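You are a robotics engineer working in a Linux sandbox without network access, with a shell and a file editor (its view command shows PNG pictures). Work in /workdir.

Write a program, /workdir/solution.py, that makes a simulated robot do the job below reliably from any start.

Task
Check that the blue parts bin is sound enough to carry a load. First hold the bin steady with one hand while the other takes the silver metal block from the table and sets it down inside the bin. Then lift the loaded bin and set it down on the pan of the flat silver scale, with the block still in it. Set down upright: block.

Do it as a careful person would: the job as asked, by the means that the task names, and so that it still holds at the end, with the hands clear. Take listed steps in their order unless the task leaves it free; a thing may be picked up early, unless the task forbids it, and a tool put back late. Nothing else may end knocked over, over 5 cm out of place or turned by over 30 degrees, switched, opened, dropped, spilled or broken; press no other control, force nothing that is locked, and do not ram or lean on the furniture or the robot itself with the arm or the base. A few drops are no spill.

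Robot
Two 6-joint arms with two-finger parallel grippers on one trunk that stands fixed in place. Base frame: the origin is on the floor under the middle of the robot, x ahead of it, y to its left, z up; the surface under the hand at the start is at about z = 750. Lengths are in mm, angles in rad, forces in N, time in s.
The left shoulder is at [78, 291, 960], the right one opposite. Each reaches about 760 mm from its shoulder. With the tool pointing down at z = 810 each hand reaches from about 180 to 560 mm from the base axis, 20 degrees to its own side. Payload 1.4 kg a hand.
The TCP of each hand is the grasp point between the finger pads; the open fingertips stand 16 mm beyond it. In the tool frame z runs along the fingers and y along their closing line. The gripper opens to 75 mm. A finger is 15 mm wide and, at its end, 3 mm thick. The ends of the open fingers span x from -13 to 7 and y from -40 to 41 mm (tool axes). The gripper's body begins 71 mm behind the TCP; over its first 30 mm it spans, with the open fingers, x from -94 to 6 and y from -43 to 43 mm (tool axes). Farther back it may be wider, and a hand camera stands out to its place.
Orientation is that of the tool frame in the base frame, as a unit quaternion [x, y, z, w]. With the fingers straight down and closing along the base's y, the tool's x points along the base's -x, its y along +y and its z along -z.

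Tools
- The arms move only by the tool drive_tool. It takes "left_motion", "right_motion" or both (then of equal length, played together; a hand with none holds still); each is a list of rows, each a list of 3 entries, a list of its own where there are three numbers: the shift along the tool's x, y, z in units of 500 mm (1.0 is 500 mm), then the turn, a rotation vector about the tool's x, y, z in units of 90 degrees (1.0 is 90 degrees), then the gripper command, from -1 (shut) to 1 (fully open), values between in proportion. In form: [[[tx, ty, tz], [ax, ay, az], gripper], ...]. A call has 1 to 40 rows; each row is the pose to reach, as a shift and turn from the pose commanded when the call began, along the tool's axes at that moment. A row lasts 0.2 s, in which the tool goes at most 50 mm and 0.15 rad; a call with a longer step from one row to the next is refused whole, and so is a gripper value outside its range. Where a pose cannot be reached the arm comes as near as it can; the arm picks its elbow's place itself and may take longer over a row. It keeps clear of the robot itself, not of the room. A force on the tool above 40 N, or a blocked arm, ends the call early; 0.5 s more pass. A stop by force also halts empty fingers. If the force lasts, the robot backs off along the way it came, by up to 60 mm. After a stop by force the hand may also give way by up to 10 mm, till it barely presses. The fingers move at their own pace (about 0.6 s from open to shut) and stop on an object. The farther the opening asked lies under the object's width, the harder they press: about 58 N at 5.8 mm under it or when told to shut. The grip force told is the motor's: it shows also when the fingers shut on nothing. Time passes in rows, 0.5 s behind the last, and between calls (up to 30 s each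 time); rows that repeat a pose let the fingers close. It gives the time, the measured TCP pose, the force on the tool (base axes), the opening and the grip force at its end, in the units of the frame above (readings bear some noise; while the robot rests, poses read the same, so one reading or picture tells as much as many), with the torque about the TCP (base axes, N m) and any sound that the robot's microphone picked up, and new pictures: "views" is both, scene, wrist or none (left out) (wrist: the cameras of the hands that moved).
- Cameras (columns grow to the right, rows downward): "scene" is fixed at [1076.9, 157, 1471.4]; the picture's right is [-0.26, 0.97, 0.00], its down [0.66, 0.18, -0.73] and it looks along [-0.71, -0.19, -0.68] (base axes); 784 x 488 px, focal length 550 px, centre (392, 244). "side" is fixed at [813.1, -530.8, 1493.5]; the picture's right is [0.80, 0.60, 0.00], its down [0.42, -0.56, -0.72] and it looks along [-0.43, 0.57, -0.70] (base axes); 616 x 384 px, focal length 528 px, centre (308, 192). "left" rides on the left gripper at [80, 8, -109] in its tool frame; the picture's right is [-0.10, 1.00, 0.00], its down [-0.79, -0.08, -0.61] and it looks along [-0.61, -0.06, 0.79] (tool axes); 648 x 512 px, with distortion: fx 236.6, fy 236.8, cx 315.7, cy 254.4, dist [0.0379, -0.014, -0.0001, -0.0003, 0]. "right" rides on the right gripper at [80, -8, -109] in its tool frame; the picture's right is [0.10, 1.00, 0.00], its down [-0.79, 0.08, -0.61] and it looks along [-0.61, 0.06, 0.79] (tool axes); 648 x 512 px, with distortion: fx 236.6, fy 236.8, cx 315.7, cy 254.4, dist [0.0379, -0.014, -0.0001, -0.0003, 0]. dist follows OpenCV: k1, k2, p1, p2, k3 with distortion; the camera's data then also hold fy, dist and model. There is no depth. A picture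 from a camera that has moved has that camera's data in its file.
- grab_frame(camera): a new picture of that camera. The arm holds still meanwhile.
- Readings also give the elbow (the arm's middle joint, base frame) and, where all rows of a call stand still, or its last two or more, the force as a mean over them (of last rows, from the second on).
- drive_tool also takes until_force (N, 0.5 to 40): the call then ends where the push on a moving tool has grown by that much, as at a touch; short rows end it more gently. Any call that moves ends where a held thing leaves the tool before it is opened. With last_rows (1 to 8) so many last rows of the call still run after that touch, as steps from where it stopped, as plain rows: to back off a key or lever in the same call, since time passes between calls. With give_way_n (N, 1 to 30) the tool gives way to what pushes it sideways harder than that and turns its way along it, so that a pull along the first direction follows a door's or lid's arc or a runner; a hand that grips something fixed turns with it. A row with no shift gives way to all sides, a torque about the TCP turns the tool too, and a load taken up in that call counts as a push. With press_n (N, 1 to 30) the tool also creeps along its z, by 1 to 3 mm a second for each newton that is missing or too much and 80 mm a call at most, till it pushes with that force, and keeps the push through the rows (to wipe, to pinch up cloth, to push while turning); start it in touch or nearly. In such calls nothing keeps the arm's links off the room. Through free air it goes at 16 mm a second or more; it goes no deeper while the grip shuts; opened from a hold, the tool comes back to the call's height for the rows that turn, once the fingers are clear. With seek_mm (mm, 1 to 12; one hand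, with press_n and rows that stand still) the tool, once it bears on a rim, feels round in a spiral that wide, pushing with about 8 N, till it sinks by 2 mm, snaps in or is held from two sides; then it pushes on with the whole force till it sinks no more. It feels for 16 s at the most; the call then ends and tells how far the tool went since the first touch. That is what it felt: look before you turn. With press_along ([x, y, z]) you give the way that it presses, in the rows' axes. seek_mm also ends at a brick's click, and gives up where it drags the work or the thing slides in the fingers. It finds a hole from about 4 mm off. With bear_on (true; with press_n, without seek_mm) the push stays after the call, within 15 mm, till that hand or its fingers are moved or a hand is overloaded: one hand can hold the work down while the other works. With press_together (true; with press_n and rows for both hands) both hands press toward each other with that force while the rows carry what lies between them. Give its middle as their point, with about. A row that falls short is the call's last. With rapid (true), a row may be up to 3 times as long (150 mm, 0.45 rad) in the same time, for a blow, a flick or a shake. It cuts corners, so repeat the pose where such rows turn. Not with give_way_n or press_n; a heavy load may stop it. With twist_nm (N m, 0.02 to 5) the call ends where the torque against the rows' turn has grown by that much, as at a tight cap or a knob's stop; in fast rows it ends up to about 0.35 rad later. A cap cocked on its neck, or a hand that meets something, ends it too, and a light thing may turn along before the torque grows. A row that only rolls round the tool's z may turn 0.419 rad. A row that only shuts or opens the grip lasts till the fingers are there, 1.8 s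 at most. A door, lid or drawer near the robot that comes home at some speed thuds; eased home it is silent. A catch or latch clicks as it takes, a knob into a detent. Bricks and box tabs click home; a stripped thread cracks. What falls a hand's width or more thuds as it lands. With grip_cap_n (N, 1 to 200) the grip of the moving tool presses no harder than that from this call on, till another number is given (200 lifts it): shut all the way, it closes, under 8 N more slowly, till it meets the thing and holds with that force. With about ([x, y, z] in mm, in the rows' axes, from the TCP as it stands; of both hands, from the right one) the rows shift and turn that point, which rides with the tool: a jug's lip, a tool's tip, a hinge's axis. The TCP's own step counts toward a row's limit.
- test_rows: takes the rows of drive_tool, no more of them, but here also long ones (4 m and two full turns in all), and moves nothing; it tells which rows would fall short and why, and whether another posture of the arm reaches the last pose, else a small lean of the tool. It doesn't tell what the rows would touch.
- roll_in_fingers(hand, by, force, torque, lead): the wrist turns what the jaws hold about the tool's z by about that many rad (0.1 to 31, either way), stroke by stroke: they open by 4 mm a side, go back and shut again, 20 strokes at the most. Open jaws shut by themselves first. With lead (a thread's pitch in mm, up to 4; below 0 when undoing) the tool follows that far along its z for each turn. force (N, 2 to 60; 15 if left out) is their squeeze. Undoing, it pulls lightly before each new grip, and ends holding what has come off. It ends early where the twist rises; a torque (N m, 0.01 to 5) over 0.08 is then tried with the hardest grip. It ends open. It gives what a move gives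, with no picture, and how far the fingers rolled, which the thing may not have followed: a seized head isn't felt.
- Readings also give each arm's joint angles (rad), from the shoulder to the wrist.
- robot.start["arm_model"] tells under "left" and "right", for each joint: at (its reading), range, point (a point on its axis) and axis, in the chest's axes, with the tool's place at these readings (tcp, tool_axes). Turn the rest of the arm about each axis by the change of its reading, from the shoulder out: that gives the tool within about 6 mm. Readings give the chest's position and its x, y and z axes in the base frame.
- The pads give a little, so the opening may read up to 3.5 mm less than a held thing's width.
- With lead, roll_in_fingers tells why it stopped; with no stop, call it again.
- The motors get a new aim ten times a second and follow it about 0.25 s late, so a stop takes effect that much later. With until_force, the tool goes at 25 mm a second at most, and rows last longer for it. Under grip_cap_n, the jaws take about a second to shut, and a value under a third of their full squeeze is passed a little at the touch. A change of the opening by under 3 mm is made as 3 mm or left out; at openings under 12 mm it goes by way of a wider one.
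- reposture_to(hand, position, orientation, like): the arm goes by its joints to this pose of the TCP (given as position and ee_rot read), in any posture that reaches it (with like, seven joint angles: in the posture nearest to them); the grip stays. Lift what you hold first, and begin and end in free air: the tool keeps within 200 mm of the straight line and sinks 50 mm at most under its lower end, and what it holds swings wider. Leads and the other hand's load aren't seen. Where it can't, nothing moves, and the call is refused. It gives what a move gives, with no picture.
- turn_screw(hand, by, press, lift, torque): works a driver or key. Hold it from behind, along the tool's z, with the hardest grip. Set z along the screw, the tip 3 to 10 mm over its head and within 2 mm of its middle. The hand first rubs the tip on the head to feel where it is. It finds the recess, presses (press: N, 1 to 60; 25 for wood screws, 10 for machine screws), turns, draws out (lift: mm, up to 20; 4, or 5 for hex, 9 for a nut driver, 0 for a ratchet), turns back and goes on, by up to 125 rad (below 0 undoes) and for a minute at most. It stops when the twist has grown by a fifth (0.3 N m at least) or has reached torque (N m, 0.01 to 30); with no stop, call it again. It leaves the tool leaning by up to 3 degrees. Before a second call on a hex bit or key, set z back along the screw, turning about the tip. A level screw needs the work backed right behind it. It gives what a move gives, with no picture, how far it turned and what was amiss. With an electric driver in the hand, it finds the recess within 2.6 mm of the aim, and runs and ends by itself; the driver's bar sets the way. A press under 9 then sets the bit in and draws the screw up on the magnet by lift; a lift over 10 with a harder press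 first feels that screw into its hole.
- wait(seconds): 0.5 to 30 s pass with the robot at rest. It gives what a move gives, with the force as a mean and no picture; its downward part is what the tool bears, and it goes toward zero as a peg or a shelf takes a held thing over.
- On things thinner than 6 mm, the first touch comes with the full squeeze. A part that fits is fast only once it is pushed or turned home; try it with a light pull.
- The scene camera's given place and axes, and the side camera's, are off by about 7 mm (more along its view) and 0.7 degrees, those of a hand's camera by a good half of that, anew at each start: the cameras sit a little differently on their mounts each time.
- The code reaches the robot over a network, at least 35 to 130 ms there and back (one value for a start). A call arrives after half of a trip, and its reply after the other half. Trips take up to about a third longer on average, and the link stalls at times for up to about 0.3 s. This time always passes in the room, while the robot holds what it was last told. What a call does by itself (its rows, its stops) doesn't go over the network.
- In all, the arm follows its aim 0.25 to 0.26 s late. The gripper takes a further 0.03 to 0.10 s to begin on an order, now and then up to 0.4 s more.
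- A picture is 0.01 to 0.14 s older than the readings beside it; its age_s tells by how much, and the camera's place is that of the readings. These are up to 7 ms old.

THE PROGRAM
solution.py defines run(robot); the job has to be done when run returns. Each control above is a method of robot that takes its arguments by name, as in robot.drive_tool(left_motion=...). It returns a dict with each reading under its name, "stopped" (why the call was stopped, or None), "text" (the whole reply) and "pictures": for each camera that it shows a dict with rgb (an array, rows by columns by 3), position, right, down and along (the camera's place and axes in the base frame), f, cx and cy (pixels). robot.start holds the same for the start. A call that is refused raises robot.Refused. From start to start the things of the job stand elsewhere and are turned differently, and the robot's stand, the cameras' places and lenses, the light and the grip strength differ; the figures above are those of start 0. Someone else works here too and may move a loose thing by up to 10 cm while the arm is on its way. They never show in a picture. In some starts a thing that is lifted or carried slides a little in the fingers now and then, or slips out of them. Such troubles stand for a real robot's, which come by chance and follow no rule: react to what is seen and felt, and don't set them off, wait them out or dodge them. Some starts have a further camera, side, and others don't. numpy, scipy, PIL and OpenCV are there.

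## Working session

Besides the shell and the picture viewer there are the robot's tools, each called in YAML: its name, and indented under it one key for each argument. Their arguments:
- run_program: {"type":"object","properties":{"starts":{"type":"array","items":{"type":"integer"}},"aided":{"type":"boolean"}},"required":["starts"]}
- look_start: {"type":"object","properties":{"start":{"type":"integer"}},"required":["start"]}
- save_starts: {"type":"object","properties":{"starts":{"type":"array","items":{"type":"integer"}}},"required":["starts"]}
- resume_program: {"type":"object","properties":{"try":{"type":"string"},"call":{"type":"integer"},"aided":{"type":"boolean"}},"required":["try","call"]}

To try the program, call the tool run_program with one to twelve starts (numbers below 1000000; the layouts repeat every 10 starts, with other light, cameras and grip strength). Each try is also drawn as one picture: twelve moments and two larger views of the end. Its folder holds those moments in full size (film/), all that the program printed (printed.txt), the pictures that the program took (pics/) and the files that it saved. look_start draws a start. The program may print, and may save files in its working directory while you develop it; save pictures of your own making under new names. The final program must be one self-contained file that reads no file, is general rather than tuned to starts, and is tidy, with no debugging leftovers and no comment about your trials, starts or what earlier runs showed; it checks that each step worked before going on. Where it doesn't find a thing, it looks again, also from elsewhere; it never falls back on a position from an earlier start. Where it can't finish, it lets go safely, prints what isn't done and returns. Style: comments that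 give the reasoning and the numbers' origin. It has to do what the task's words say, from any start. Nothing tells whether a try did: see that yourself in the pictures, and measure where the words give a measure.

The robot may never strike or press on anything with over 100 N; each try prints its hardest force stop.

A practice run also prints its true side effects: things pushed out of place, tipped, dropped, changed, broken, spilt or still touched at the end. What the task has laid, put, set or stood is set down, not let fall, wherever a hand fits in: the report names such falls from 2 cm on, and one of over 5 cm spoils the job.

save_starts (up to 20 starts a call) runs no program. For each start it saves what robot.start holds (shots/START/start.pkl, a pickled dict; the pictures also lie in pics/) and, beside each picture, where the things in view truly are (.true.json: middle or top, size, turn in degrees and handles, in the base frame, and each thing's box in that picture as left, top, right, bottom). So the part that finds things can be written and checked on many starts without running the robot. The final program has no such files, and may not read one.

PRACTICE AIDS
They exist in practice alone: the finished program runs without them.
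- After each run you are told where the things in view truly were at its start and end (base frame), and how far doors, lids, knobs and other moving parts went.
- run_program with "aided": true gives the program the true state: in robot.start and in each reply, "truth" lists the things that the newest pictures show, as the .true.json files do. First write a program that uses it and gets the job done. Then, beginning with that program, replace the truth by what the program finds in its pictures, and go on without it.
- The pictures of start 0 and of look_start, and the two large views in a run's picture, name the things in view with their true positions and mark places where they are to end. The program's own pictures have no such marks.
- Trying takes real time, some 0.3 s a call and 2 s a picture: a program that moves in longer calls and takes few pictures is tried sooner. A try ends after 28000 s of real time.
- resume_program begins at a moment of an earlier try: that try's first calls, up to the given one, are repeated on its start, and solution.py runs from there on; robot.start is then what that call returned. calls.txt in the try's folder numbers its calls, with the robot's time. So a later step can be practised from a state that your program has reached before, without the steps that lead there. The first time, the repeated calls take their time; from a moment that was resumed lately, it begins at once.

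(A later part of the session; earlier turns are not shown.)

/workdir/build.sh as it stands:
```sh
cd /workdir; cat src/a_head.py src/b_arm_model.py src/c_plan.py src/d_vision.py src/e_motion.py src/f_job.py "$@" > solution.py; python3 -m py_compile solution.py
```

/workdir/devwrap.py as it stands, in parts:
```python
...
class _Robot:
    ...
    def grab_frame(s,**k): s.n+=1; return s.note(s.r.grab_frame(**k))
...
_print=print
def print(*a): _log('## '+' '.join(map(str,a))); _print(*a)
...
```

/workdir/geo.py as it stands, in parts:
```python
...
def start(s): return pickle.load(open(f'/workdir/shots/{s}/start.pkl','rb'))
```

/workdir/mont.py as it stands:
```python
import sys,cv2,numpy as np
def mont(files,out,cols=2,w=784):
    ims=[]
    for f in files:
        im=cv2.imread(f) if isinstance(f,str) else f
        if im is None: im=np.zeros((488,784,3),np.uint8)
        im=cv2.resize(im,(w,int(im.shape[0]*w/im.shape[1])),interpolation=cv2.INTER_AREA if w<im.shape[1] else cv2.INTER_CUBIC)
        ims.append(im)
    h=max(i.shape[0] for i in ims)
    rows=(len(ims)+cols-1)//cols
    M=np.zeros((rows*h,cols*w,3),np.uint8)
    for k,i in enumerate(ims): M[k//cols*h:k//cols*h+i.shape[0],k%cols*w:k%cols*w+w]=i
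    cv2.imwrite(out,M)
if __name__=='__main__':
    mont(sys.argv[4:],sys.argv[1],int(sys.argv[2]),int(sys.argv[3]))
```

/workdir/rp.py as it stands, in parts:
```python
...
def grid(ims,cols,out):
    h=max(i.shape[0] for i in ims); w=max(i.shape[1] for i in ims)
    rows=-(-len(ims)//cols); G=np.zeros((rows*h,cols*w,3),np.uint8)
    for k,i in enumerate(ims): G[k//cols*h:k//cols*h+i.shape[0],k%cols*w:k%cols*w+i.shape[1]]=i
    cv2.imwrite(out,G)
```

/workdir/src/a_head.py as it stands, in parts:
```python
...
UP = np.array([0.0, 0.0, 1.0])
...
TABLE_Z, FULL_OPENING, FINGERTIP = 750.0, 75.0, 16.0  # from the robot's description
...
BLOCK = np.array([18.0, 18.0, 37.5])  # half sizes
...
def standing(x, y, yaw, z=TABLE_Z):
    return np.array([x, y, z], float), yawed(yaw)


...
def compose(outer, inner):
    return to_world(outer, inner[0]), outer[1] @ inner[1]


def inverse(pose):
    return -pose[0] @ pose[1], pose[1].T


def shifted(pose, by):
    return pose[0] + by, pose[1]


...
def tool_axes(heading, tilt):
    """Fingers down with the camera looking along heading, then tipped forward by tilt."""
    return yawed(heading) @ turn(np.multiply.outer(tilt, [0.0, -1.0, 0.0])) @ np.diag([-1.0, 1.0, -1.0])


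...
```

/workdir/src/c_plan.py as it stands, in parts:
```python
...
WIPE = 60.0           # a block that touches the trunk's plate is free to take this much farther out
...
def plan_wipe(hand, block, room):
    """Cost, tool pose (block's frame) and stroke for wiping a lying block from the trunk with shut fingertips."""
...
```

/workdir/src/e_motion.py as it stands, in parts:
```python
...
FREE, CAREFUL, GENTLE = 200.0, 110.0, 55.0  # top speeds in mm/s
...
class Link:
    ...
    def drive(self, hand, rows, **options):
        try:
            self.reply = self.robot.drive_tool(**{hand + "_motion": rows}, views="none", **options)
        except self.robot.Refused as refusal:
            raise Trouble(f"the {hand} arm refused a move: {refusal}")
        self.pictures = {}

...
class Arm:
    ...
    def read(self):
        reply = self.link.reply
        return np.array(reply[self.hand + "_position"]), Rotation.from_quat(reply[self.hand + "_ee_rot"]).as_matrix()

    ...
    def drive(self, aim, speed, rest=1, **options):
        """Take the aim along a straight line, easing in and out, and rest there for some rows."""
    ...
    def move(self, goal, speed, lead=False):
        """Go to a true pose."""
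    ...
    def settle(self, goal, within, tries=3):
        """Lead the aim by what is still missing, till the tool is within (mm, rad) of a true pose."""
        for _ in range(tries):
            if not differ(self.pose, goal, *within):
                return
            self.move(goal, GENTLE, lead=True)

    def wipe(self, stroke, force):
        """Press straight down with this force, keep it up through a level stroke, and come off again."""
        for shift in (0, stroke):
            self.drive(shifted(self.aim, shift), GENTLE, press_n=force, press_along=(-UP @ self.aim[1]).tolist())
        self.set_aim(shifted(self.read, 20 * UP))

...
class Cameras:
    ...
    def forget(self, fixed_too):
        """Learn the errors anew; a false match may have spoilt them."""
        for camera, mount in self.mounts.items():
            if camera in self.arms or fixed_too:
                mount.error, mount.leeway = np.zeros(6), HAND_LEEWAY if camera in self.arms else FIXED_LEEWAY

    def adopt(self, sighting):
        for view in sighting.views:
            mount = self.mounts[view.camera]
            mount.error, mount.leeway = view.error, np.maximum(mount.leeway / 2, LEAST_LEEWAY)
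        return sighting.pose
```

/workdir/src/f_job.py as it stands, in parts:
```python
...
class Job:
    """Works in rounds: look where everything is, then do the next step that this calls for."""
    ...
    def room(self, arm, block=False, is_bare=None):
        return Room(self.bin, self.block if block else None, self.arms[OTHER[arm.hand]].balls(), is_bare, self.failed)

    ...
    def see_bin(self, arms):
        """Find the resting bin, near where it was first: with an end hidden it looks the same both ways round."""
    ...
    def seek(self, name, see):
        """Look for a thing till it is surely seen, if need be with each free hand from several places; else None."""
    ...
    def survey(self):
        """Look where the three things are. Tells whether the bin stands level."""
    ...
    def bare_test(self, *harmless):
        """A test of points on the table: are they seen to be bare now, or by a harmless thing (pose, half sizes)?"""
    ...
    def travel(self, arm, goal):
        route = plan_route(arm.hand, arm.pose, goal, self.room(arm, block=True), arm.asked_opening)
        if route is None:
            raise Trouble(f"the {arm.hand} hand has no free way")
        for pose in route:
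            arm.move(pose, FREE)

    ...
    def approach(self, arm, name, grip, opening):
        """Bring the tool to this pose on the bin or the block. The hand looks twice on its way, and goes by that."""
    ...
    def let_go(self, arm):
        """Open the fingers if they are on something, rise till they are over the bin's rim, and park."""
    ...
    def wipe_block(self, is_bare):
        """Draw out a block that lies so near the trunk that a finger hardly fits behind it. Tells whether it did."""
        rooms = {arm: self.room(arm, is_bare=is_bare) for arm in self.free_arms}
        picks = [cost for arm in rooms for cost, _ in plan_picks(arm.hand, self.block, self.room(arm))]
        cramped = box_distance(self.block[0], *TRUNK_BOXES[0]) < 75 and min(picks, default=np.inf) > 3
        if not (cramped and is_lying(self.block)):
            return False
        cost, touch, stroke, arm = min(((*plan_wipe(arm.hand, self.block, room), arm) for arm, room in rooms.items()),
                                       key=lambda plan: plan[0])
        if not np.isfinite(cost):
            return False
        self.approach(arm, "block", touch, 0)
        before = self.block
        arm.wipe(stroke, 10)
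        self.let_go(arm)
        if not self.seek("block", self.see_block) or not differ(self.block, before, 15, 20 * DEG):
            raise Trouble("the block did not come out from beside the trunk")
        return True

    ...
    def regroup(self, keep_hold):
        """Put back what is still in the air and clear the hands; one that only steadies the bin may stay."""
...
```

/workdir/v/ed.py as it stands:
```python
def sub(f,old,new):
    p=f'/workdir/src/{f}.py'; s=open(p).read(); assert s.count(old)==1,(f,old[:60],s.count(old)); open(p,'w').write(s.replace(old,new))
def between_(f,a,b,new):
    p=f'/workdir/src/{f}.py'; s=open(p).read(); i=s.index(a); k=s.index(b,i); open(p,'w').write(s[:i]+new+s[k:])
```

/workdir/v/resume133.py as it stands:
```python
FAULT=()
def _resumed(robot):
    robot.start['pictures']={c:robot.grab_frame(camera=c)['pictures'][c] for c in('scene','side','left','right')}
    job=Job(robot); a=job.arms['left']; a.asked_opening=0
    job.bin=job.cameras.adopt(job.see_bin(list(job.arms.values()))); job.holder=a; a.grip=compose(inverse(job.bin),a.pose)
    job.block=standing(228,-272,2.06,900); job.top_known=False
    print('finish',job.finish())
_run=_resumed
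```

View /workdir/runs/039_start133/film.png

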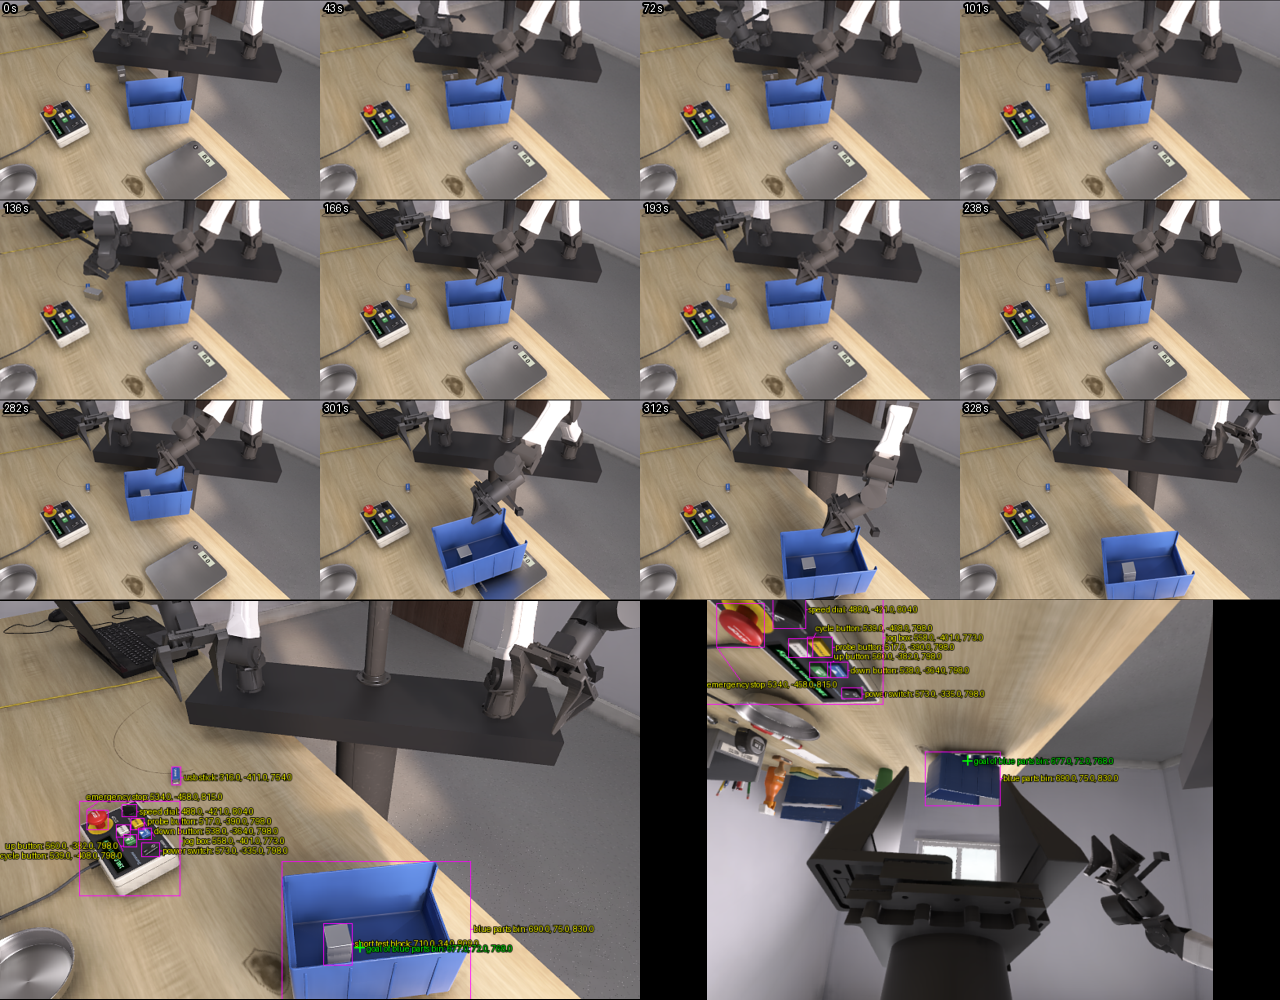

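```bash
cd /workdir && export OMP_NUM_THREADS=1 OPENBLAS_NUM_THREADS=1 && ls runs/039_start133/pics | sed 's/\..*//' | uniq | tr '\n' ' '; sed -n 100,118p runs/039_start133/calls.txt; cat film.py
```

```text
038_scene 039_side 040_left 041_right 044_scene 045_side 046_right 049_scene 050_side 051_right 054_scene 055_side 056_right 058_scene 059_side 060_right 070_scene 071_side 072_right 075_scene 076_side 077_right 079_scene 080_side 081_right 086_right 091_right 102_scene 103_side 104_right 107_scene 108_side 109_right 111_scene 112_side 113_right 118_scene 119_side 120_right 123_scene 124_side 125_right 127_scene 128_side 129_right 135_scene 136_side 137_right 139_scene 140_side 141_right 143_scene 144_side 145_right 150_right 155_right 164_scene 165_side 166_right 168_scene 169_side 170_right 172_scene 173_side 174_right 179_right 182_right 193_scene 194_side 195_right 201_scene 202_side 203_right 209_scene 210_side 211_right 217_scene 218_side 219_right 226_scene 227_side 228_right 233_scene 234_side 235_right 239_scene 240_side 241_right 247_scene 248_side 249_right 253_scene 254_side 255_right 257_scene 258_side 259_right 266_scene 267_side 268_left 269_right 100 165.8 s grab_frame
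101 166.0 s grab_frame
102 177.1 s drive_tool
103 177.2 s grab_frame
104 177.3 s grab_frame
105 177.4 s grab_frame
106 179.7 s drive_tool
107 179.7 s grab_frame
108 179.8 s grab_frame
109 179.9 s grab_frame
110 182.8 s drive_tool
111 185.7 s drive_tool
112 193.3 s drive_tool
113 194.1 s reposture_to
114 194.2 s grab_frame
115 194.2 s grab_frame
116 194.3 s grab_frame
117 200.7 s drive_tool
118 200.8 s grab_frame
import sys,glob,cv2,numpy as np,os
d,cam,a,b,cols,w=sys.argv[1],sys.argv[2],int(sys.argv[3]),int(sys.argv[4]),int(sys.argv[5]),int(sys.argv[6]); step=int(sys.argv[7]) if len(sys.argv)>7 else 1
F=sorted((int(os.path.basename(f).split('_')[0]),f) for f in glob.glob(f'{d}/pics/*_{cam}.png'))
F=[x for x in F if a<=x[0]<=b][::step]; ims=[]
for n,f in F:
    im=cv2.imread(f); im=cv2.resize(im,(w,round(w*im.shape[0]/im.shape[1])),interpolation=cv2.INTER_AREA); cv2.putText(im,str(n),(3,16),0,.55,(0,255,255),2); ims.append(im)
h=ims[0].shape[0]; rows=-(-len(ims)//cols); G=np.zeros((rows*h,cols*w,3),np.uint8)
for k,i in enumerate(ims): G[k//cols*h:k//cols*h+h,k%cols*w:k%cols*w+w]=i
cv2.imwrite('v/film.png',G); print([n for n,_ in F])
```

```bash
cd /workdir && export OMP_NUM_THREADS=1 OPENBLAS_NUM_THREADS=1 && python3 - <<'E'
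import cv2,numpy as np
from rp import grid
d='runs/039_start133/pics/'
ims=[]
for n in ('107_scene','108_side','109_right','111_scene','112_side','113_right','127_scene','128_side','129_right'):
    im=cv2.imread(d+n+'.png')
    if 'scene' in n: im=im[40:360,40:440]
    im=cv2.resize(im,(520,round(520*im.shape[0]/im.shape[1]))); cv2.putText(im,n,(3,16),0,.55,(0,255,255),2); ims.append(im)
ims=[cv2.imread(d+n+'.png') for n in ()]+ims
grid(ims,3,'v/o.png')
E
ls runs/039_start133/pics | grep png | sed -n 30,60p | tr '\n' ' '
```

```text
104_right.png 107_scene.png 108_side.png 109_right.png 111_scene.png 112_side.png 113_right.png 118_scene.png 119_side.png 120_right.png 123_scene.png 124_side.png 125_right.png 127_scene.png 128_side.png 129_right.png 135_scene.png 136_side.png 137_right.png 139_scene.png 140_side.png 141_right.png 143_scene.png 144_side.png 145_right.png 150_right.png 155_right.png 164_scene.png 165_side.png 166_right.png 168_scene.png 
```

View /workdir/v/o.png

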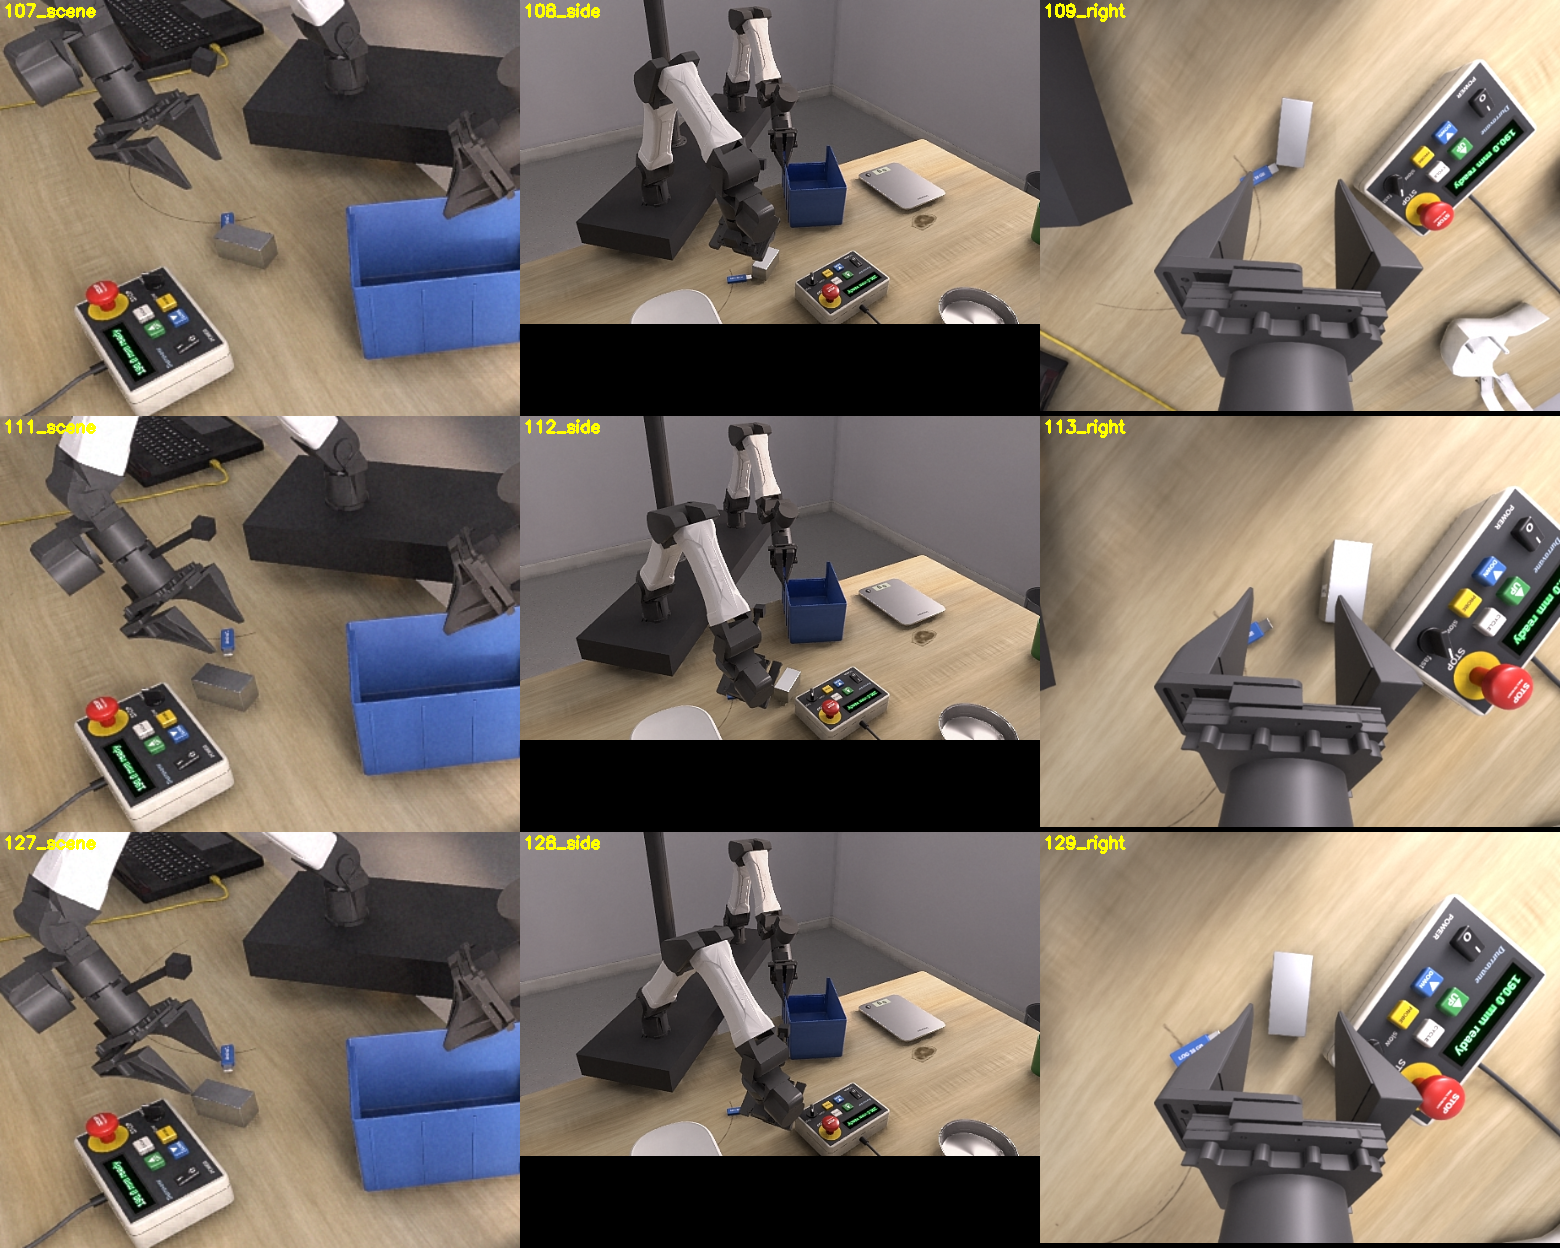

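```bash
cd /workdir && export OMP_NUM_THREADS=1 OPENBLAS_NUM_THREADS=1 && cat > v/e18.py <<'E'
from ed import *
sub('e_motion','''        for shift in (0, stroke):
            self.drive(shifted(self.aim, shift), GENTLE, press_n=force, press_along=(-UP @ self.aim[1]).tolist())
''','''        goal, press = self.read[0] + stroke, {"press_n": force, "press_along": (-UP @ self.aim[1]).tolist()}
        self.drive(self.aim, GENTLE, **press)
        for _ in range(2):  # against the friction the tool trails its aim by about 35 mm
            self.drive(shifted(self.aim, (goal - self.read[0]) * [1, 1, 0]), GENTLE, **press)
''')
sub('f_job','''        arm.wipe(stroke, 10)
''','''        arm.wipe(stroke, 10)  # a few times the block's weight, so that the fingertips take it along
''')
E
(cd v && python3 e18.py); cat > t65.py <<'E'
# plans of the ten layouts (with jitter), old and new trunk
import numpy as np,time
new={}; exec(''.join(open(f'src/{n}.py').read() for n in('a_head','b_arm_model','c_plan')),new)
old={}; exec(''.join(open(f'src_v8/{n}.py').read() for n in('a_head','b_arm_model','c_plan')),old)
L=[(491,-40,-103,273,-114,56,665,156,-135),(523,33,21,269,-54,-87,665,226,-135),(557,-27,28,474,-175,-11,701,120,-135),(413,-61,-160,228,-272,118,665,85,-135),(491,-56,77,359,-187,-56,665,156,-135),(438,-13,-115,259,-96,-86,665,156,-135),(467,5,36,269,-102,-166,665,156,-135),(440,-71,-97,486,-202,49,560,180,-90),(445,-28,-158,316,-151,-83,700,120,-135),(474,4,-132,313,-159,-174,665,156,-135)]
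D=np.pi/180; rng=np.random.default_rng(0); np.set_printoptions(precision=0,suppress=True)
for k,l in enumerate(L):
  for rep in range(3):
    l2=np.array(l,float)+(rep>0)*rng.normal(0,[4,4,1]*3); out=[]
    for G,ex in((old,()),(new,([],))):
        S=G['standing']; b,k_,s=S(*l2[:2],l2[2]*D),S(*l2[3:5],l2[5]*D,787.5),S(*l2[6:8],l2[8]*D); t=time.time()
        c,h,g=G['plan_hold'](b,k_,s,*ex); room=G['Room'](b,other_arm=G['balls_at'](h,G['compose'](b,g),3)); o=G['OTHER'][h]
        cl,hold,spot=G['plan_loading'](o,k_,b,g,room)
        tr=np.nan
        if hold is not None:
            T=G['compose'](k_,hold); C,R=new['balls_at'](o,T,66); tr=min((new['box_distance'](C[:-2],*B)-R[:-2]).min() for B in new['TRUNK_BOXES'])
        out.append(f"{c:5.1f} {h[0]} {g[0]} load {cl:4.1f} trunk {tr:4.0f} {time.time()-t:.1f}s")
    print(k,' | '.join(out))
E
python3 t65.py; sh build.sh devwrap.py v/resume133.py
```

```text
0   6.6 l [-72. -18. 101.] load  5.5 trunk    2 2.5s |   8.0 l [-72. -42. 101.] load  5.2 trunk   16 1.7s
0   6.1 l [-72. -18. 101.] load  5.0 trunk  -10 2.2s |   8.6 l [-72. -42. 101.] load  5.9 trunk   31 1.8s
0   6.9 l [-72. -18. 101.] load  5.8 trunk    8 1.9s |   7.7 l [-72. -42. 101.] load  4.8 trunk   21 1.9s
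1   6.8 l [-72.  18. 101.] load  5.5 trunk   33 1.1s |   6.9 l [-72.  18. 101.] load  5.5 trunk   33 1.3s
1   6.8 l [-72.  18. 101.] load  5.3 trunk   33 1.1s |   6.8 l [-72.  18. 101.] load  5.3 trunk   33 1.3s
1   7.2 l [-72.  18. 101.] load  5.9 trunk   33 1.1s |   7.4 l [-72.  18. 101.] load  6.1 trunk   33 1.3s
2   9.8 l [-72.  30. 101.] load  6.3 trunk   24 1.0s |   9.8 l [-72.  30. 101.] load  6.3 trunk   24 1.1s
2  11.2 l [-72.  30. 101.] load  8.2 trunk   24 1.3s |  11.2 l [-72.  30. 101.] load  8.2 trunk   24 1.5s
2   9.6 l [ 72.  30. 101.] load  6.0 trunk   23 1.0s |   9.6 l [ 72.  30. 101.] load  6.0 trunk   25 1.1s
3   4.9 l [ 72. -18. 101.] load  3.7 trunk    8 1.9s |   6.9 l [ 72. -18. 101.] load  5.7 trunk    8 2.2s
3   5.9 l [ 72. -18. 101.] load  4.6 trunk    6 2.3s |   7.7 l [ 72. -18. 101.] load  6.3 trunk    6 2.5s
3   5.1 l [ 72. -30. 101.] load  3.9 trunk    8 2.3s |   6.9 l [ 72. -30. 101.] load  5.7 trunk    8 2.5s
4   6.2 l [ 72.  18. 101.] load  5.0 trunk   35 2.2s |   6.2 l [ 72.  18. 101.] load  5.0 trunk   35 2.5s
4   6.6 l [ 72.  18. 101.] load  5.5 trunk   35 2.6s |   6.6 l [ 72.  18. 101.] load  5.5 trunk   35 2.9s
4   5.7 l [ 72.  18. 101.] load  4.7 trunk   35 2.1s |   5.7 l [ 72.  18. 101.] load  4.7 trunk   35 2.5s
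5   5.1 l [-72. -30. 101.] load  3.6 trunk   35 1.4s |   5.1 l [-72. -30. 101.] load  3.6 trunk   35 1.6s
5   4.9 l [-72. -42. 101.] load  3.0 trunk   35 1.3s |   4.9 l [-72. -42. 101.] load  3.0 trunk   35 1.6s
5   5.0 l [-72. -42. 101.] load  3.1 trunk   34 1.3s |   5.0 l [-72. -42. 101.] load  3.1 trunk   34 1.6s
6   4.5 l [ 72.  18. 101.] load  3.0 trunk   34 1.3s |   4.6 l [ 72.  18. 101.] load  3.2 trunk   34 1.4s
6   4.7 l [ 72.  18. 101.] load  3.2 trunk   34 1.1s |   5.0 l [ 72.  18. 101.] load  3.4 trunk   34 1.4s
6   4.3 l [ 72.  18. 101.] load  2.9 trunk   34 1.3s |   4.4 l [ 72.  18. 101.] load  2.9 trunk   34 1.5s
7  32.9 l [-72. -18. 101.] load  inf trunk  nan 1.3s |  32.9 l [-72. -18. 101.] load  inf trunk  nan 1.4s
7   7.1 l [-72. -30. 101.] load  6.0 trunk   25 2.6s |   7.1 l [-72. -30. 101.] load  6.0 trunk   25 2.8sTraceback (most recent call last):
  File "/workdir/t65.py", line 12, in <module>
    c,h,g=G['plan_hold'](b,k_,s,*ex); room=G['Room'](b,other_arm=G['balls_at'](h,G['compose'](b,g),3)); o=G['OTHER'][h]
                                                                                 ~~~~~~~~~~~~^^^^^
  File "<string>", line 95, in compose
TypeError: 'NoneType' object is not subscriptable
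```

resume_program:
  try: "034_start133"
  call: 29
  aided: true

```text
start 133: the program ran to its end; ended at 350 s after 248 calls; force stops 0; side effects: none; picture: runs/040_start133/film.png
truly, at the start (base frame, mm): blue parts bin middle [413.0, -61.0, 812.0], turned -160.0 degrees; short test block middle [228.0, -272.0, 787.0], turned 118.0 degrees; parts scale pan top [677.0, 72.0, 768.0], turned -135.0 degrees; usb stick middle [316.0, -411.0, 754.0], turned -65.0 degrees; parts scale tare button middle [565.0, 107.0, 769.0], slid to -0.0 (shut 0.0, open 2.0); down button middle [538.0, -364.0, 798.0], slid to -0.0 (shut 0.0, open 3.0); probe button middle [517.0, -390.0, 798.0], slid to -0.0 (shut 0.0, open 3.0); speed dial middle [488.0, -421.0, 804.0], turned to 70.0 degrees (shut 0.0, open 70.0); power switch middle [573.0, -335.0, 798.0], turned to 20.0 degrees (shut 0.0, open 20.0); up button middle [560.0, -382.0, 798.0], slid to -0.0 (shut 0.0, open 3.0); cycle button middle [539.0, -408.0, 798.0], slid to -0.0 (shut 0.0, open 3.0); jog box middle [558.0, -401.0, 773.0], turned -129.0 degrees; emergency stop middle [534.0, -458.0, 815.0], slid to 0.0 (shut 0.0, open 7.0)
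truly, at the end (base frame, mm): blue parts bin middle [694.0, 76.0, 830.0], turned -161.0 degrees; short test block middle [712.0, 34.0, 809.0], turned 21.0 degrees; cover bin top [694.0, 76.0, 772.0], turned -161.0 degrees; parts scale pan top [677.0, 72.0, 768.0], turned -135.0 degrees; usb stick middle [316.0, -411.0, 754.0], turned -65.0 degrees; speed dial middle [488.0, -421.0, 804.0], turned to 70.0 degrees (shut 0.0, open 70.0); probe button middle [517.0, -390.0, 798.0], slid to -0.0 (shut 0.0, open 3.0); down button middle [538.0, -364.0, 798.0], slid to -0.0 (shut 0.0, open 3.0); cycle button middle [539.0, -408.0, 798.0], slid to -0.0 (shut 0.0, open 3.0); up button middle [560.0, -382.0, 798.0], slid to -0.0 (shut 0.0, open 3.0); emergency stop middle [534.0, -458.0, 815.0], slid to 0.0 (shut 0.0, open 7.0); power switch middle [573.0, -335.0, 798.0], turned to 20.0 degrees (shut 0.0, open 20.0); jog box middle [558.0, -401.0, 773.0], turned -129.0 degrees; parts scale tare button middle [565.0, 107.0, 769.0], slid to -0.0 (shut 0.0, open 2.0)
truly, parts that move: parts scale tare button slides from 0 (shut) to 2 (open) mm: -0 at the start, -0 to -0 on the way, -0 at the end; down button slides from 0 (shut) to 3 (open) mm: -0 at the start, -0 to -0 on the way, -0 at the end; probe button slides from 0 (shut) to 3 (open) mm: -0 at the start, -0 to -0 on the way, -0 at the end; speed dial turns from 0 (shut) to 70 (open) degrees: 70 at the start, 70 to 70 on the way, 70 at the end; power switch turns from 0 (shut) to 20 (open) degrees: 20 at the start, 20 to 20 on the way, 20 at the end; up button slides from 0 (shut) to 3 (open) mm: -0 at the start, -0 to -0 on the way, -0 at the end; cycle button slides from 0 (shut) to 3 (open) mm: -0 at the start,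 -0 to -0 on the way, -0 at the end; emergency stop slides from 0 (shut) to 7 (open) mm: 0 at the start, 0 to 0 on the way, 0 at the end
Trouble: the block did not come out from beside the trunk.
Trouble: it slipped out of the right hand.
Trouble: the block is not where it was.
Trouble: it slipped out of the right hand.
finish True
```

```bash
cd /workdir; sed -E 's/left_[a-z_ ]+: [^|]*\| //g; s/right_(joint|elbow|wrist|grip|open)[^|]*\| //g; s/right joints.*//' runs/040_start133/log.txt | grep -v -E "see_scale|see_footing|see_bin" | cut -c1-260 | head -48
```

```text
4 50s see_block 0.66 (201 -240 768 y132 t90) [199 -241 768 y-164 t90] si
5 60s look_at True right [ 184.4 -247.   768. ] [-0.6 -0.3  0.7]
8 60s see_block 1.44 (199 -240 768 y159 t90) [199 -241 768 y-164 t90] sc si ri[-2,5,5,1,1,0]
10 64s find_top known True (201 -240 768 y132 t90) [199 -241 768 y-164 t90]
17 70s see_block 1.69 (199 -239 768 y-167 t90) [199 -241 768 y-164 t90] sc si ri[-3,-1,6,-1,0,0]
21 73s see_block 1.61 (198 -239 768 y18 t90) [199 -241 768 y-164 t90] sc si ri[0,-2,6,-2,0,0]
22 76s approach right [ 201.6 -243.4  809.3] z [-1.5  1.3 -9.8] F [1.1, -1.3, 3.0]
  PRESS time_s: 77.0 | right_position: [203.1, -241.6, 802.2] | right_ee_rot: [0.345, 0.933, 0.049, -0.094] | right_contact_force: [-1.0, -1.9, 13.4] | right_mean force: [-0.26, -2.17, 10.6] | 
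  PRESS time_s: 79.6 | right_position: [257.0, -237.5, 785.7] | right_ee_rot: [0.343, 0.932, 0.055, -0.103] | right_contact_force: [-0.7, -0.4, 0.8] | 
  PRESS time_s: 80.6 | right_position: [261.5, -241.8, 776.8] | right_ee_rot: [0.345, 0.931, 0.054, -0.103] | right_contact_force: [-3.3, 1.5, 1.9] | 
32 90s see_block 0.68 (198 -239 768 y161 t90) [200 -241 768 y24 t90] si
## Trouble: the block did not come out from beside the trunk.
32 90s see_block 0.66 (201 -243 768 y167 t90) [200 -241 768 y24 t90] si
36 96s see_block 1.80 (198 -240 768 y28 t90) [200 -241 768 y24 t90] sc si ri[2,-3,7,-2,0,1]
40 98s see_block 1.66 (197 -240 768 y32 t90) [200 -241 768 y24 t90] sc si ri[5,-3,8,-2,0,1]
41 101s approach right [ 201.9 -237.8  810. ] z [-1.5 -1.4 -9.8] F [0.3, 0.9, 0.5]
  PRESS time_s: 102.4 | right_position: [198.1, -234.4, 800.5] | right_ee_rot: [-0.34, 0.936, -0.022, -0.089] | right_contact_force: [1.0, 0.9, 9.8] | right_mean force: [-0.22, 0.18, 8.26] | 
  PRESS time_s: 105.0 | right_position: [218.3, -263.7, 799.3] | right_ee_rot: [-0.329, 0.933, 0.002, -0.146] | right_contact_force: [-5.8, 2.8, 8.7] | 
  PRESS time_s: 106.7 | right_position: [237.7, -272.1, 798.4] | right_ee_rot: [-0.33, 0.929, -0.006, -0.17] | right_contact_force: [-6.3, 0.6, 9.9] | 
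51 114s see_block 0.73 (226 -268 768 y113 t90) [229 -269 768 y-168 t90] si
51 114s wipe_block True (226 -268 768 y113 t90) [229 -269 768 y-168 t90]
51 114s see_block 0.71 (228 -270 768 y-86 t90) [229 -269 768 y-168 t90] si
51 114s wipe_block False (228 -270 768 y-86 t90) [229 -269 768 y-168 t90]
55 123s see_block 1.81 (227 -269 768 y40 t90) [229 -269 768 y-168 t90] sc si ri[-2,3,7,-1,2,1]
59 126s see_block 1.08 (228 -268 768 y-150 t90) [229 -269 768 y-168 t90] sc ri[0,2,7,-1,1,1]
60 129s approach right [ 233.9 -280.7  774.5] z [-0.8  1.8 -9.8] F [-0.9, -0.8, 2.6]
61 131s take block right open 35.7 grip [ -6.5  -0.1 -14.3] 101
  STOP stopped in row 5 (right hand): the held thing left the tool; the commanded pose is now the measured one
## Trouble: it slipped out of the right hand.
69 143s see_block 0.76 (226 -269 768 y-156 t90) [225 -268 768 y100 t90] si
70 148s look_at True right [ 209.1 -276.2  768. ] [-0.6 -0.3  0.7]
73 148s see_block 1.61 (223 -269 768 y49 t90) [225 -268 768 y100 t90] sc si ri[-2,9,5,1,1,0]
76 161s look_at True right [ 242.1 -261.9  768. ] [0.6 0.3 0.7]
79 161s see_block 1.55 (224 -267 768 y103 t90) [225 -268 768 y100 t90] sc si ri[-5,-2,7,-1,2,1]
81 169s find_top known True (226 -269 768 y-156 t90) [225 -268 768 y100 t90]
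84 169s wipe_block False (226 -269 768 y-156 t90) [225 -268 768 y100 t90]
88 177s see_block 1.81 (224 -268 768 y70 t90) [225 -268 768 y100 t90] sc si ri[-3,1,7,0,1,1]
92 179s see_block 1.10 (277 -273 768 y-51 t90) [279 -274 768 y93 t90] sc ri[-2,0,7,1,2,1]
## Trouble: the block is not where it was.
98 189s see_block 1.07 (278 -271 768 y175 t90) [279 -274 768 y93 t90] sc si
98 189s wipe_block False (278 -271 768 y175 t90) [279 -274 768 y93 t90]
102 198s see_block 1.50 (278 -270 768 y120 t90) [279 -274 768 y93 t90] sc si ri[-3,-1,8,-2,2,0]
106 200s see_block 1.08 (277 -271 768 y76 t90) [279 -274 768 y93 t90] si ri[-2,0,7,-2,2,0]
107 203s approach right [ 273.8 -259.8  774.4] z [ 2.8 -6.6 -7. ] F [0.9, -0.7, 1.2]
108 205s take block right open 35.7 grip [-6.4 -1.3 11.8] 45
111 208s watch_block 0.61 (279 -269 823 y179 t90) [282 -271 822 y133 t89] grip [-4.9  1.4 11.2] 45
115 219s watch_block 0.62 (361 -327 820 y60 t3) [363 -326 816 y61 t3] grip [-7.6  0.  12.9] 42
118 224s set_down (360 -330 788 y60 t0) held (365 -330 792 y60 t2) F [-3.1, 0.6, 7.3]
```

```bash
cd /workdir && cat > v/bench_wipe.py <<'E'
FAULT=()
_SAVE=False
def _resumed(robot):
    robot.start['pictures']={c:robot.grab_frame(camera=c)['pictures'][c] for c in('scene','side','left','right')}
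    job=Job(robot); a=job.arms['left']; a.asked_opening=0; r=job.arms['right']
    job.bin=job.cameras.adopt(job.see_bin(list(job.arms.values()))); job.holder=a; a.grip=compose(inverse(job.bin),a.pose)
    job.block=standing(228,-272,2.06,900); job.top_known=False; job.find_top=lambda f:None
    job.survey()
    T=lambda: np.array(_T['short test block']['centre'])
    for rep in range(4):
      for force,back in ((10,0),(10,9),(18,0),(18,9)):
        try:
            job.failed=[]; job.seek('block',job.see_block)
            if job.block[0][0]>212:   # push it back in, towards y=-260
                d=np.array([203,-260,768])-job.block[0]; d[1]=np.clip(d[1],-abs(d[0])/3,abs(d[0])/3); u=d/np.linalg.norm(d); A=tool_axes(0,-0.35)
                s=job.block[0]-45*u-FINGERTIP*A[:,2]-4*UP; r.asked_opening=0
                job.travel(r,(s+90*UP,A)); r.move((s,A),CAREFUL); r.move((s+d+22*u,A),GENTLE); r.settle((s+d+22*u,A),(4,.1),1); r.move((s+d+10*u+40*UP,A),CAREFUL); job.let_go(r)
                job.seek('block',job.see_block)
            cost,touch,stroke=plan_wipe('right',job.block,job.room(r,is_bare=job.bare_test((job.block,BLOCK+5))))
            tool=shifted(compose(job.block,touch),-back*stroke/WIPE); t0=T()
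            job.approach(r,'block',compose(inverse(job.block),tool),0); r.wipe(stroke,force); job.let_go(r); job.seek('block',job.see_block)
            _print(force,back,'from',t0[:2],'moved',(T()-t0)[:2],'cost %.1f'%cost,stroke[:2])
        except Trouble as e:
            _print(force,back,'trouble',e); job.regroup(True); job.cameras.forget(False)
    job.regroup(False)
_run=_resumed
E
sh build.sh devwrap.py v/bench_wipe.py
```

```text
(no output)
```

resume_program:
  try: "034_start133"
  call: 29
  aided: true

```text
start 133: the program ran to its end; ended at 550 s after 314 calls; force stops 8, the hardest at 44 N; side effects: short block tipped; short block was dropped, not set down; short test block was let fall 9 cm into its place; picture: runs/041_start133/film.png
truly, at the start (base frame, mm): blue parts bin middle [413.0, -61.0, 812.0], turned -160.0 degrees; short test block middle [228.0, -272.0, 787.0], turned 118.0 degrees; parts scale pan top [677.0, 72.0, 768.0], turned -135.0 degrees; usb stick middle [316.0, -411.0, 754.0], turned -65.0 degrees; parts scale tare button middle [565.0, 107.0, 769.0], slid to -0.0 (shut 0.0, open 2.0); down button middle [538.0, -364.0, 798.0], slid to -0.0 (shut 0.0, open 3.0); probe button middle [517.0, -390.0, 798.0], slid to -0.0 (shut 0.0, open 3.0); speed dial middle [488.0, -421.0, 804.0], turned to 70.0 degrees (shut 0.0, open 70.0); power switch middle [573.0, -335.0, 798.0], turned to 20.0 degrees (shut 0.0, open 20.0); up button middle [560.0, -382.0, 798.0], slid to -0.0 (shut 0.0, open 3.0); cycle button middle [539.0, -408.0, 798.0], slid to -0.0 (shut 0.0, open 3.0); jog box middle [558.0, -401.0, 773.0], turned -129.0 degrees; emergency stop middle [534.0, -458.0, 815.0], slid to 0.0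 (shut 0.0, open 7.0)
truly, at the end (base frame, mm): blue parts bin middle [425.0, -46.0, 812.0], turned -156.0 degrees; short test block middle [239.0, -273.0, 768.0], turned -144.0 degrees; parts scale pan top [677.0, 72.0, 768.0], turned -135.0 degrees; usb stick middle [316.0, -411.0, 754.0], turned -65.0 degrees; speed dial middle [488.0, -421.0, 804.0], turned to 70.0 degrees (shut 0.0, open 70.0); probe button middle [517.0, -390.0, 798.0], slid to -0.0 (shut 0.0, open 3.0); down button middle [538.0, -364.0, 798.0], slid to -0.0 (shut 0.0, open 3.0); cycle button middle [539.0, -408.0, 798.0], slid to -0.0 (shut 0.0, open 3.0); emergency stop middle [534.0, -458.0, 815.0], slid to 0.0 (shut 0.0, open 7.0); up button middle [560.0, -382.0, 798.0], slid to -0.0 (shut 0.0, open 3.0); power switch middle [573.0, -335.0, 798.0], turned to 20.0 degrees (shut 0.0, open 20.0); jog box middle [558.0, -401.0, 773.0], turned -129.0 degrees; parts scale tare button middle [565.0, 107.0, 769.0], slid to -0.0 (shut 0.0, open 2.0)
truly, parts that move: parts scale tare button slides from 0 (shut) to 2 (open) mm: -0 at the start, -0 to -0 on the way, -0 at the end; down button slides from 0 (shut) to 3 (open) mm: -0 at the start, -0 to -0 on the way, -0 at the end; probe button slides from 0 (shut) to 3 (open) mm: -0 at the start, -0 to -0 on the way, -0 at the end; speed dial turns from 0 (shut) to 70 (open) degrees: 70 at the start, 70 to 70 on the way, 70 at the end; power switch turns from 0 (shut) to 20 (open) degrees: 20 at the start, 20 to 20 on the way, 20 at the end; up button slides from 0 (shut) to 3 (open) mm: -0 at the start, -0 to -0 on the way, -0 at the end; cycle button slides from 0 (shut) to 3 (open) mm: -0 at the start, -0 to -0 on the way, -0 at the end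; emergency stop slides from 0 (shut) to 7 (open) mm: 0 at the start, 0 to 0 on the way, 0 at the end
10 0 from [ 199. -241.] moved [1. 0.] cost 0.0 [60.  0.]
10 9 from [ 200. -241.] moved [42.  6.] cost 0.2 [60.  0.]
18 0 trouble the right arm stopped: stopped in row 7 (right hand): the force on the tool passed its limit at 40 N (the readings are from after the stop); the commanded pose is now the measured one
18 9 trouble the right arm stopped: stopped in row 7 (right hand): the force on the tool passed its limit at 41 N (the readings are from after the stop); the commanded pose is now the measured one
10 0 trouble the right arm stopped: stopped in row 7 (right hand): the force on the tool passed its limit at 44 N (the readings are from after the stop); the commanded pose is now the measured one
10 9 trouble the right arm stopped: stopped in row 8 (right hand): the force on the tool passed its limit at 41 N (the readings are from after the stop); the commanded pose is now the measured one
18 0 trouble the right arm stopped: stopped in row 5 (right hand): the force on the tool passed its limit at 40 N (the readings are from after the stop); the commanded pose is now the measured one
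18 9 trouble the right arm stopped: stopped in row 8 (right hand): the force on the tool passed its limit at 42 N (the readings are from after the stop); the commanded pose is now the measured one
10 0 trouble the right arm stopped: stopped in row 8 (right hand): the force on the tool passed its limit at 40 N (the readings are from after the stop); the commanded pose is now the measured one
10 9 trouble the right arm stopped: stopped in row 8 (right hand): the force on the tool passed its limit at 41 N (the readings are from after the stop); the commanded pose is now the measured one
18 0 from [ 206. -249.] moved [36. 15.] cost 0.0 [60.  0.]
18 9 from [ 207. -249.] moved [27.  7.] cost 0.0 [60.  0.]
10 0 from [ 206. -256.] moved [41.  5.] cost 0.0 [60.  0.]
10 9 from [ 212. -271.] moved [52.  2.] cost 0.0 [60.  0.]
18 0 from [ 216. -283.] moved [40.  7.] cost 0.0 [60.  0.]
18 9 from [ 210. -281.] moved [29.  8.] cost 0.0 [60.  0.]
```

```bash
cd /workdir && sed -E 's/left_[a-z_ ]+: [^|]*\| //g; s/right_(joint|elbow|wrist|grip|open|ee_rot|mean)[^|]*\| //g; s/right joints.*//' runs/041_start133/log.txt | grep -E "STOP|approach|PRESS|SHORT|REFUSED" | cut -c1-150
```

```text
14 68s approach right [ 202.3 -241.   809.7] z [-1.5  1.3 -9.8] F [0.7, -1.7, 2.0]
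  PRESS time_s: 68.7 | right_position: [203.3, -239.2, 802.1] | right_contact_force: [-0.9, -2.4, 13.8] | 
  PRESS time_s: 71.3 | right_position: [257.0, -235.3, 784.9] | right_contact_force: [-1.5, 0.6, 2.0] | 
  PRESS time_s: 72.2 | right_position: [262.1, -238.7, 776.1] | right_contact_force: [-1.6, 0.9, 1.8] | 
34 95s approach right [ 193.1 -243.6  810.2] z [-1.6  1.2 -9.8] F [0.1, -2.2, 2.7]
  PRESS time_s: 95.9 | right_position: [191.3, -242.6, 802.7] | right_contact_force: [0.9, -3.1, 13.4] | 
  PRESS time_s: 98.5 | right_position: [211.8, -238.7, 801.1] | right_contact_force: [-5.8, -1.1, 10.2] | 
  PRESS time_s: 100.4 | right_position: [242.6, -238.3, 800.4] | right_contact_force: [-7.0, 0.1, 11.2] | 
  STOP stopped in row 7 (right hand): the force on the tool passed its limit at 40 N (the readings are from after the stop); the commanded pose is now
  STOP stopped in row 7 (right hand): the force on the tool passed its limit at 41 N (the readings are from after the stop); the commanded pose is now
  STOP stopped in row 7 (right hand): the force on the tool passed its limit at 44 N (the readings are from after the stop); the commanded pose is now
  STOP stopped in row 8 (right hand): the force on the tool passed its limit at 41 N (the readings are from after the stop); the commanded pose is now
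  STOP stopped in row 5 (right hand): the force on the tool passed its limit at 40 N (the readings are from after the stop); the commanded pose is now
  STOP stopped in row 8 (right hand): the force on the tool passed its limit at 42 N (the readings are from after the stop); the commanded pose is now
  STOP stopped in row 8 (right hand): the force on the tool passed its limit at 40 N (the readings are from after the stop); the commanded pose is now
  STOP stopped in row 8 (right hand): the force on the tool passed its limit at 41 N (the readings are from after the stop); the commanded pose is now
150 288s approach right [ 207.6 -251.5  809.3] z [-1.6  1.2 -9.8] F [0.4, -0.9, 3.5]
  PRESS time_s: 289.3 | right_position: [208.0, -249.5, 801.6] | right_contact_force: [-1.4, -2.6, 16.4] | 
  PRESS time_s: 291.9 | right_position: [212.7, -248.9, 799.4] | right_contact_force: [-6.5, -3.3, 16.7] | 
  PRESS time_s: 294.2 | right_position: [312.2, -246.7, 764.8] | right_contact_force: [-3.1, -0.7, 10.7] | 
180 336s approach right [ 199.5 -250.9  810. ] z [-1.5  1.3 -9.8] F [0.3, -0.6, 1.6]
  PRESS time_s: 336.6 | right_position: [198.5, -249.9, 801.8] | right_contact_force: [-1.3, -2.6, 17.2] | 
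  PRESS time_s: 339.1 | right_position: [203.4, -249.0, 799.7] | right_contact_force: [-5.9, -2.3, 16.8] | 
  PRESS time_s: 341.5 | right_position: [235.6, -243.5, 798.0] | right_contact_force: [-8.2, -1.2, 17.1] | 
210 383s approach right [ 208.1 -258.   809.5] z [-1.6  1.2 -9.8] F [-0.8, -1.1, 0.6]
  PRESS time_s: 384.1 | right_position: [208.0, -258.7, 802.2] | right_contact_force: [-0.9, -1.8, 9.7] | 
  PRESS time_s: 386.7 | right_position: [228.3, -254.2, 800.5] | right_contact_force: [-5.4, -1.9, 10.2] | 
  PRESS time_s: 388.7 | right_position: [258.1, -254.1, 799.9] | right_contact_force: [-6.9, -0.4, 11.0] | 
240 430s approach right [ 201.4 -269.4  810.4] z [  0.1   0.  -10. ] F [0.4, -1.9, 1.0]
  PRESS time_s: 430.7 | right_position: [203.6, -270.0, 802.6] | right_contact_force: [-2.6, 0.0, 16.0] | 
  PRESS time_s: 433.3 | right_position: [222.8, -268.4, 801.4] | right_contact_force: [-6.2, -0.7, 11.9] | 
  PRESS time_s: 435.3 | right_position: [261.8, -268.3, 800.9] | right_contact_force: [-6.6, 0.7, 11.0] | 
270 477s approach right [ 215.6 -281.8  810.9] z [  0.1  -0.  -10. ] F [0.1, -1.4, 1.5]
  PRESS time_s: 477.9 | right_position: [219.4, -284.8, 802.5] | right_contact_force: [-4.4, -1.2, 18.2] | 
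  PRESS time_s: 480.4 | right_position: [224.7, -282.9, 800.4] | right_contact_force: [-6.4, -4.8, 18.4] | 
  PRESS time_s: 482.8 | right_position: [267.4, -277.1, 799.3] | right_contact_force: [-8.9, -1.8, 18.9] | 
300 525s approach right [ 201.9 -282.7  809.4] z [-1.5  1.2 -9.8] F [-1.0, -1.1, 1.5]
  PRESS time_s: 526.0 | right_position: [203.5, -286.3, 801.3] | right_contact_force: [-0.8, -2.6, 14.6] | 
  PRESS time_s: 528.6 | right_position: [209.0, -283.2, 799.1] | right_contact_force: [-5.3, -3.9, 15.6] | 
  PRESS time_s: 531.0 | right_position: [242.1, -275.7, 797.5] | right_contact_force: [-7.6, -0.2, 16.9] | 
```

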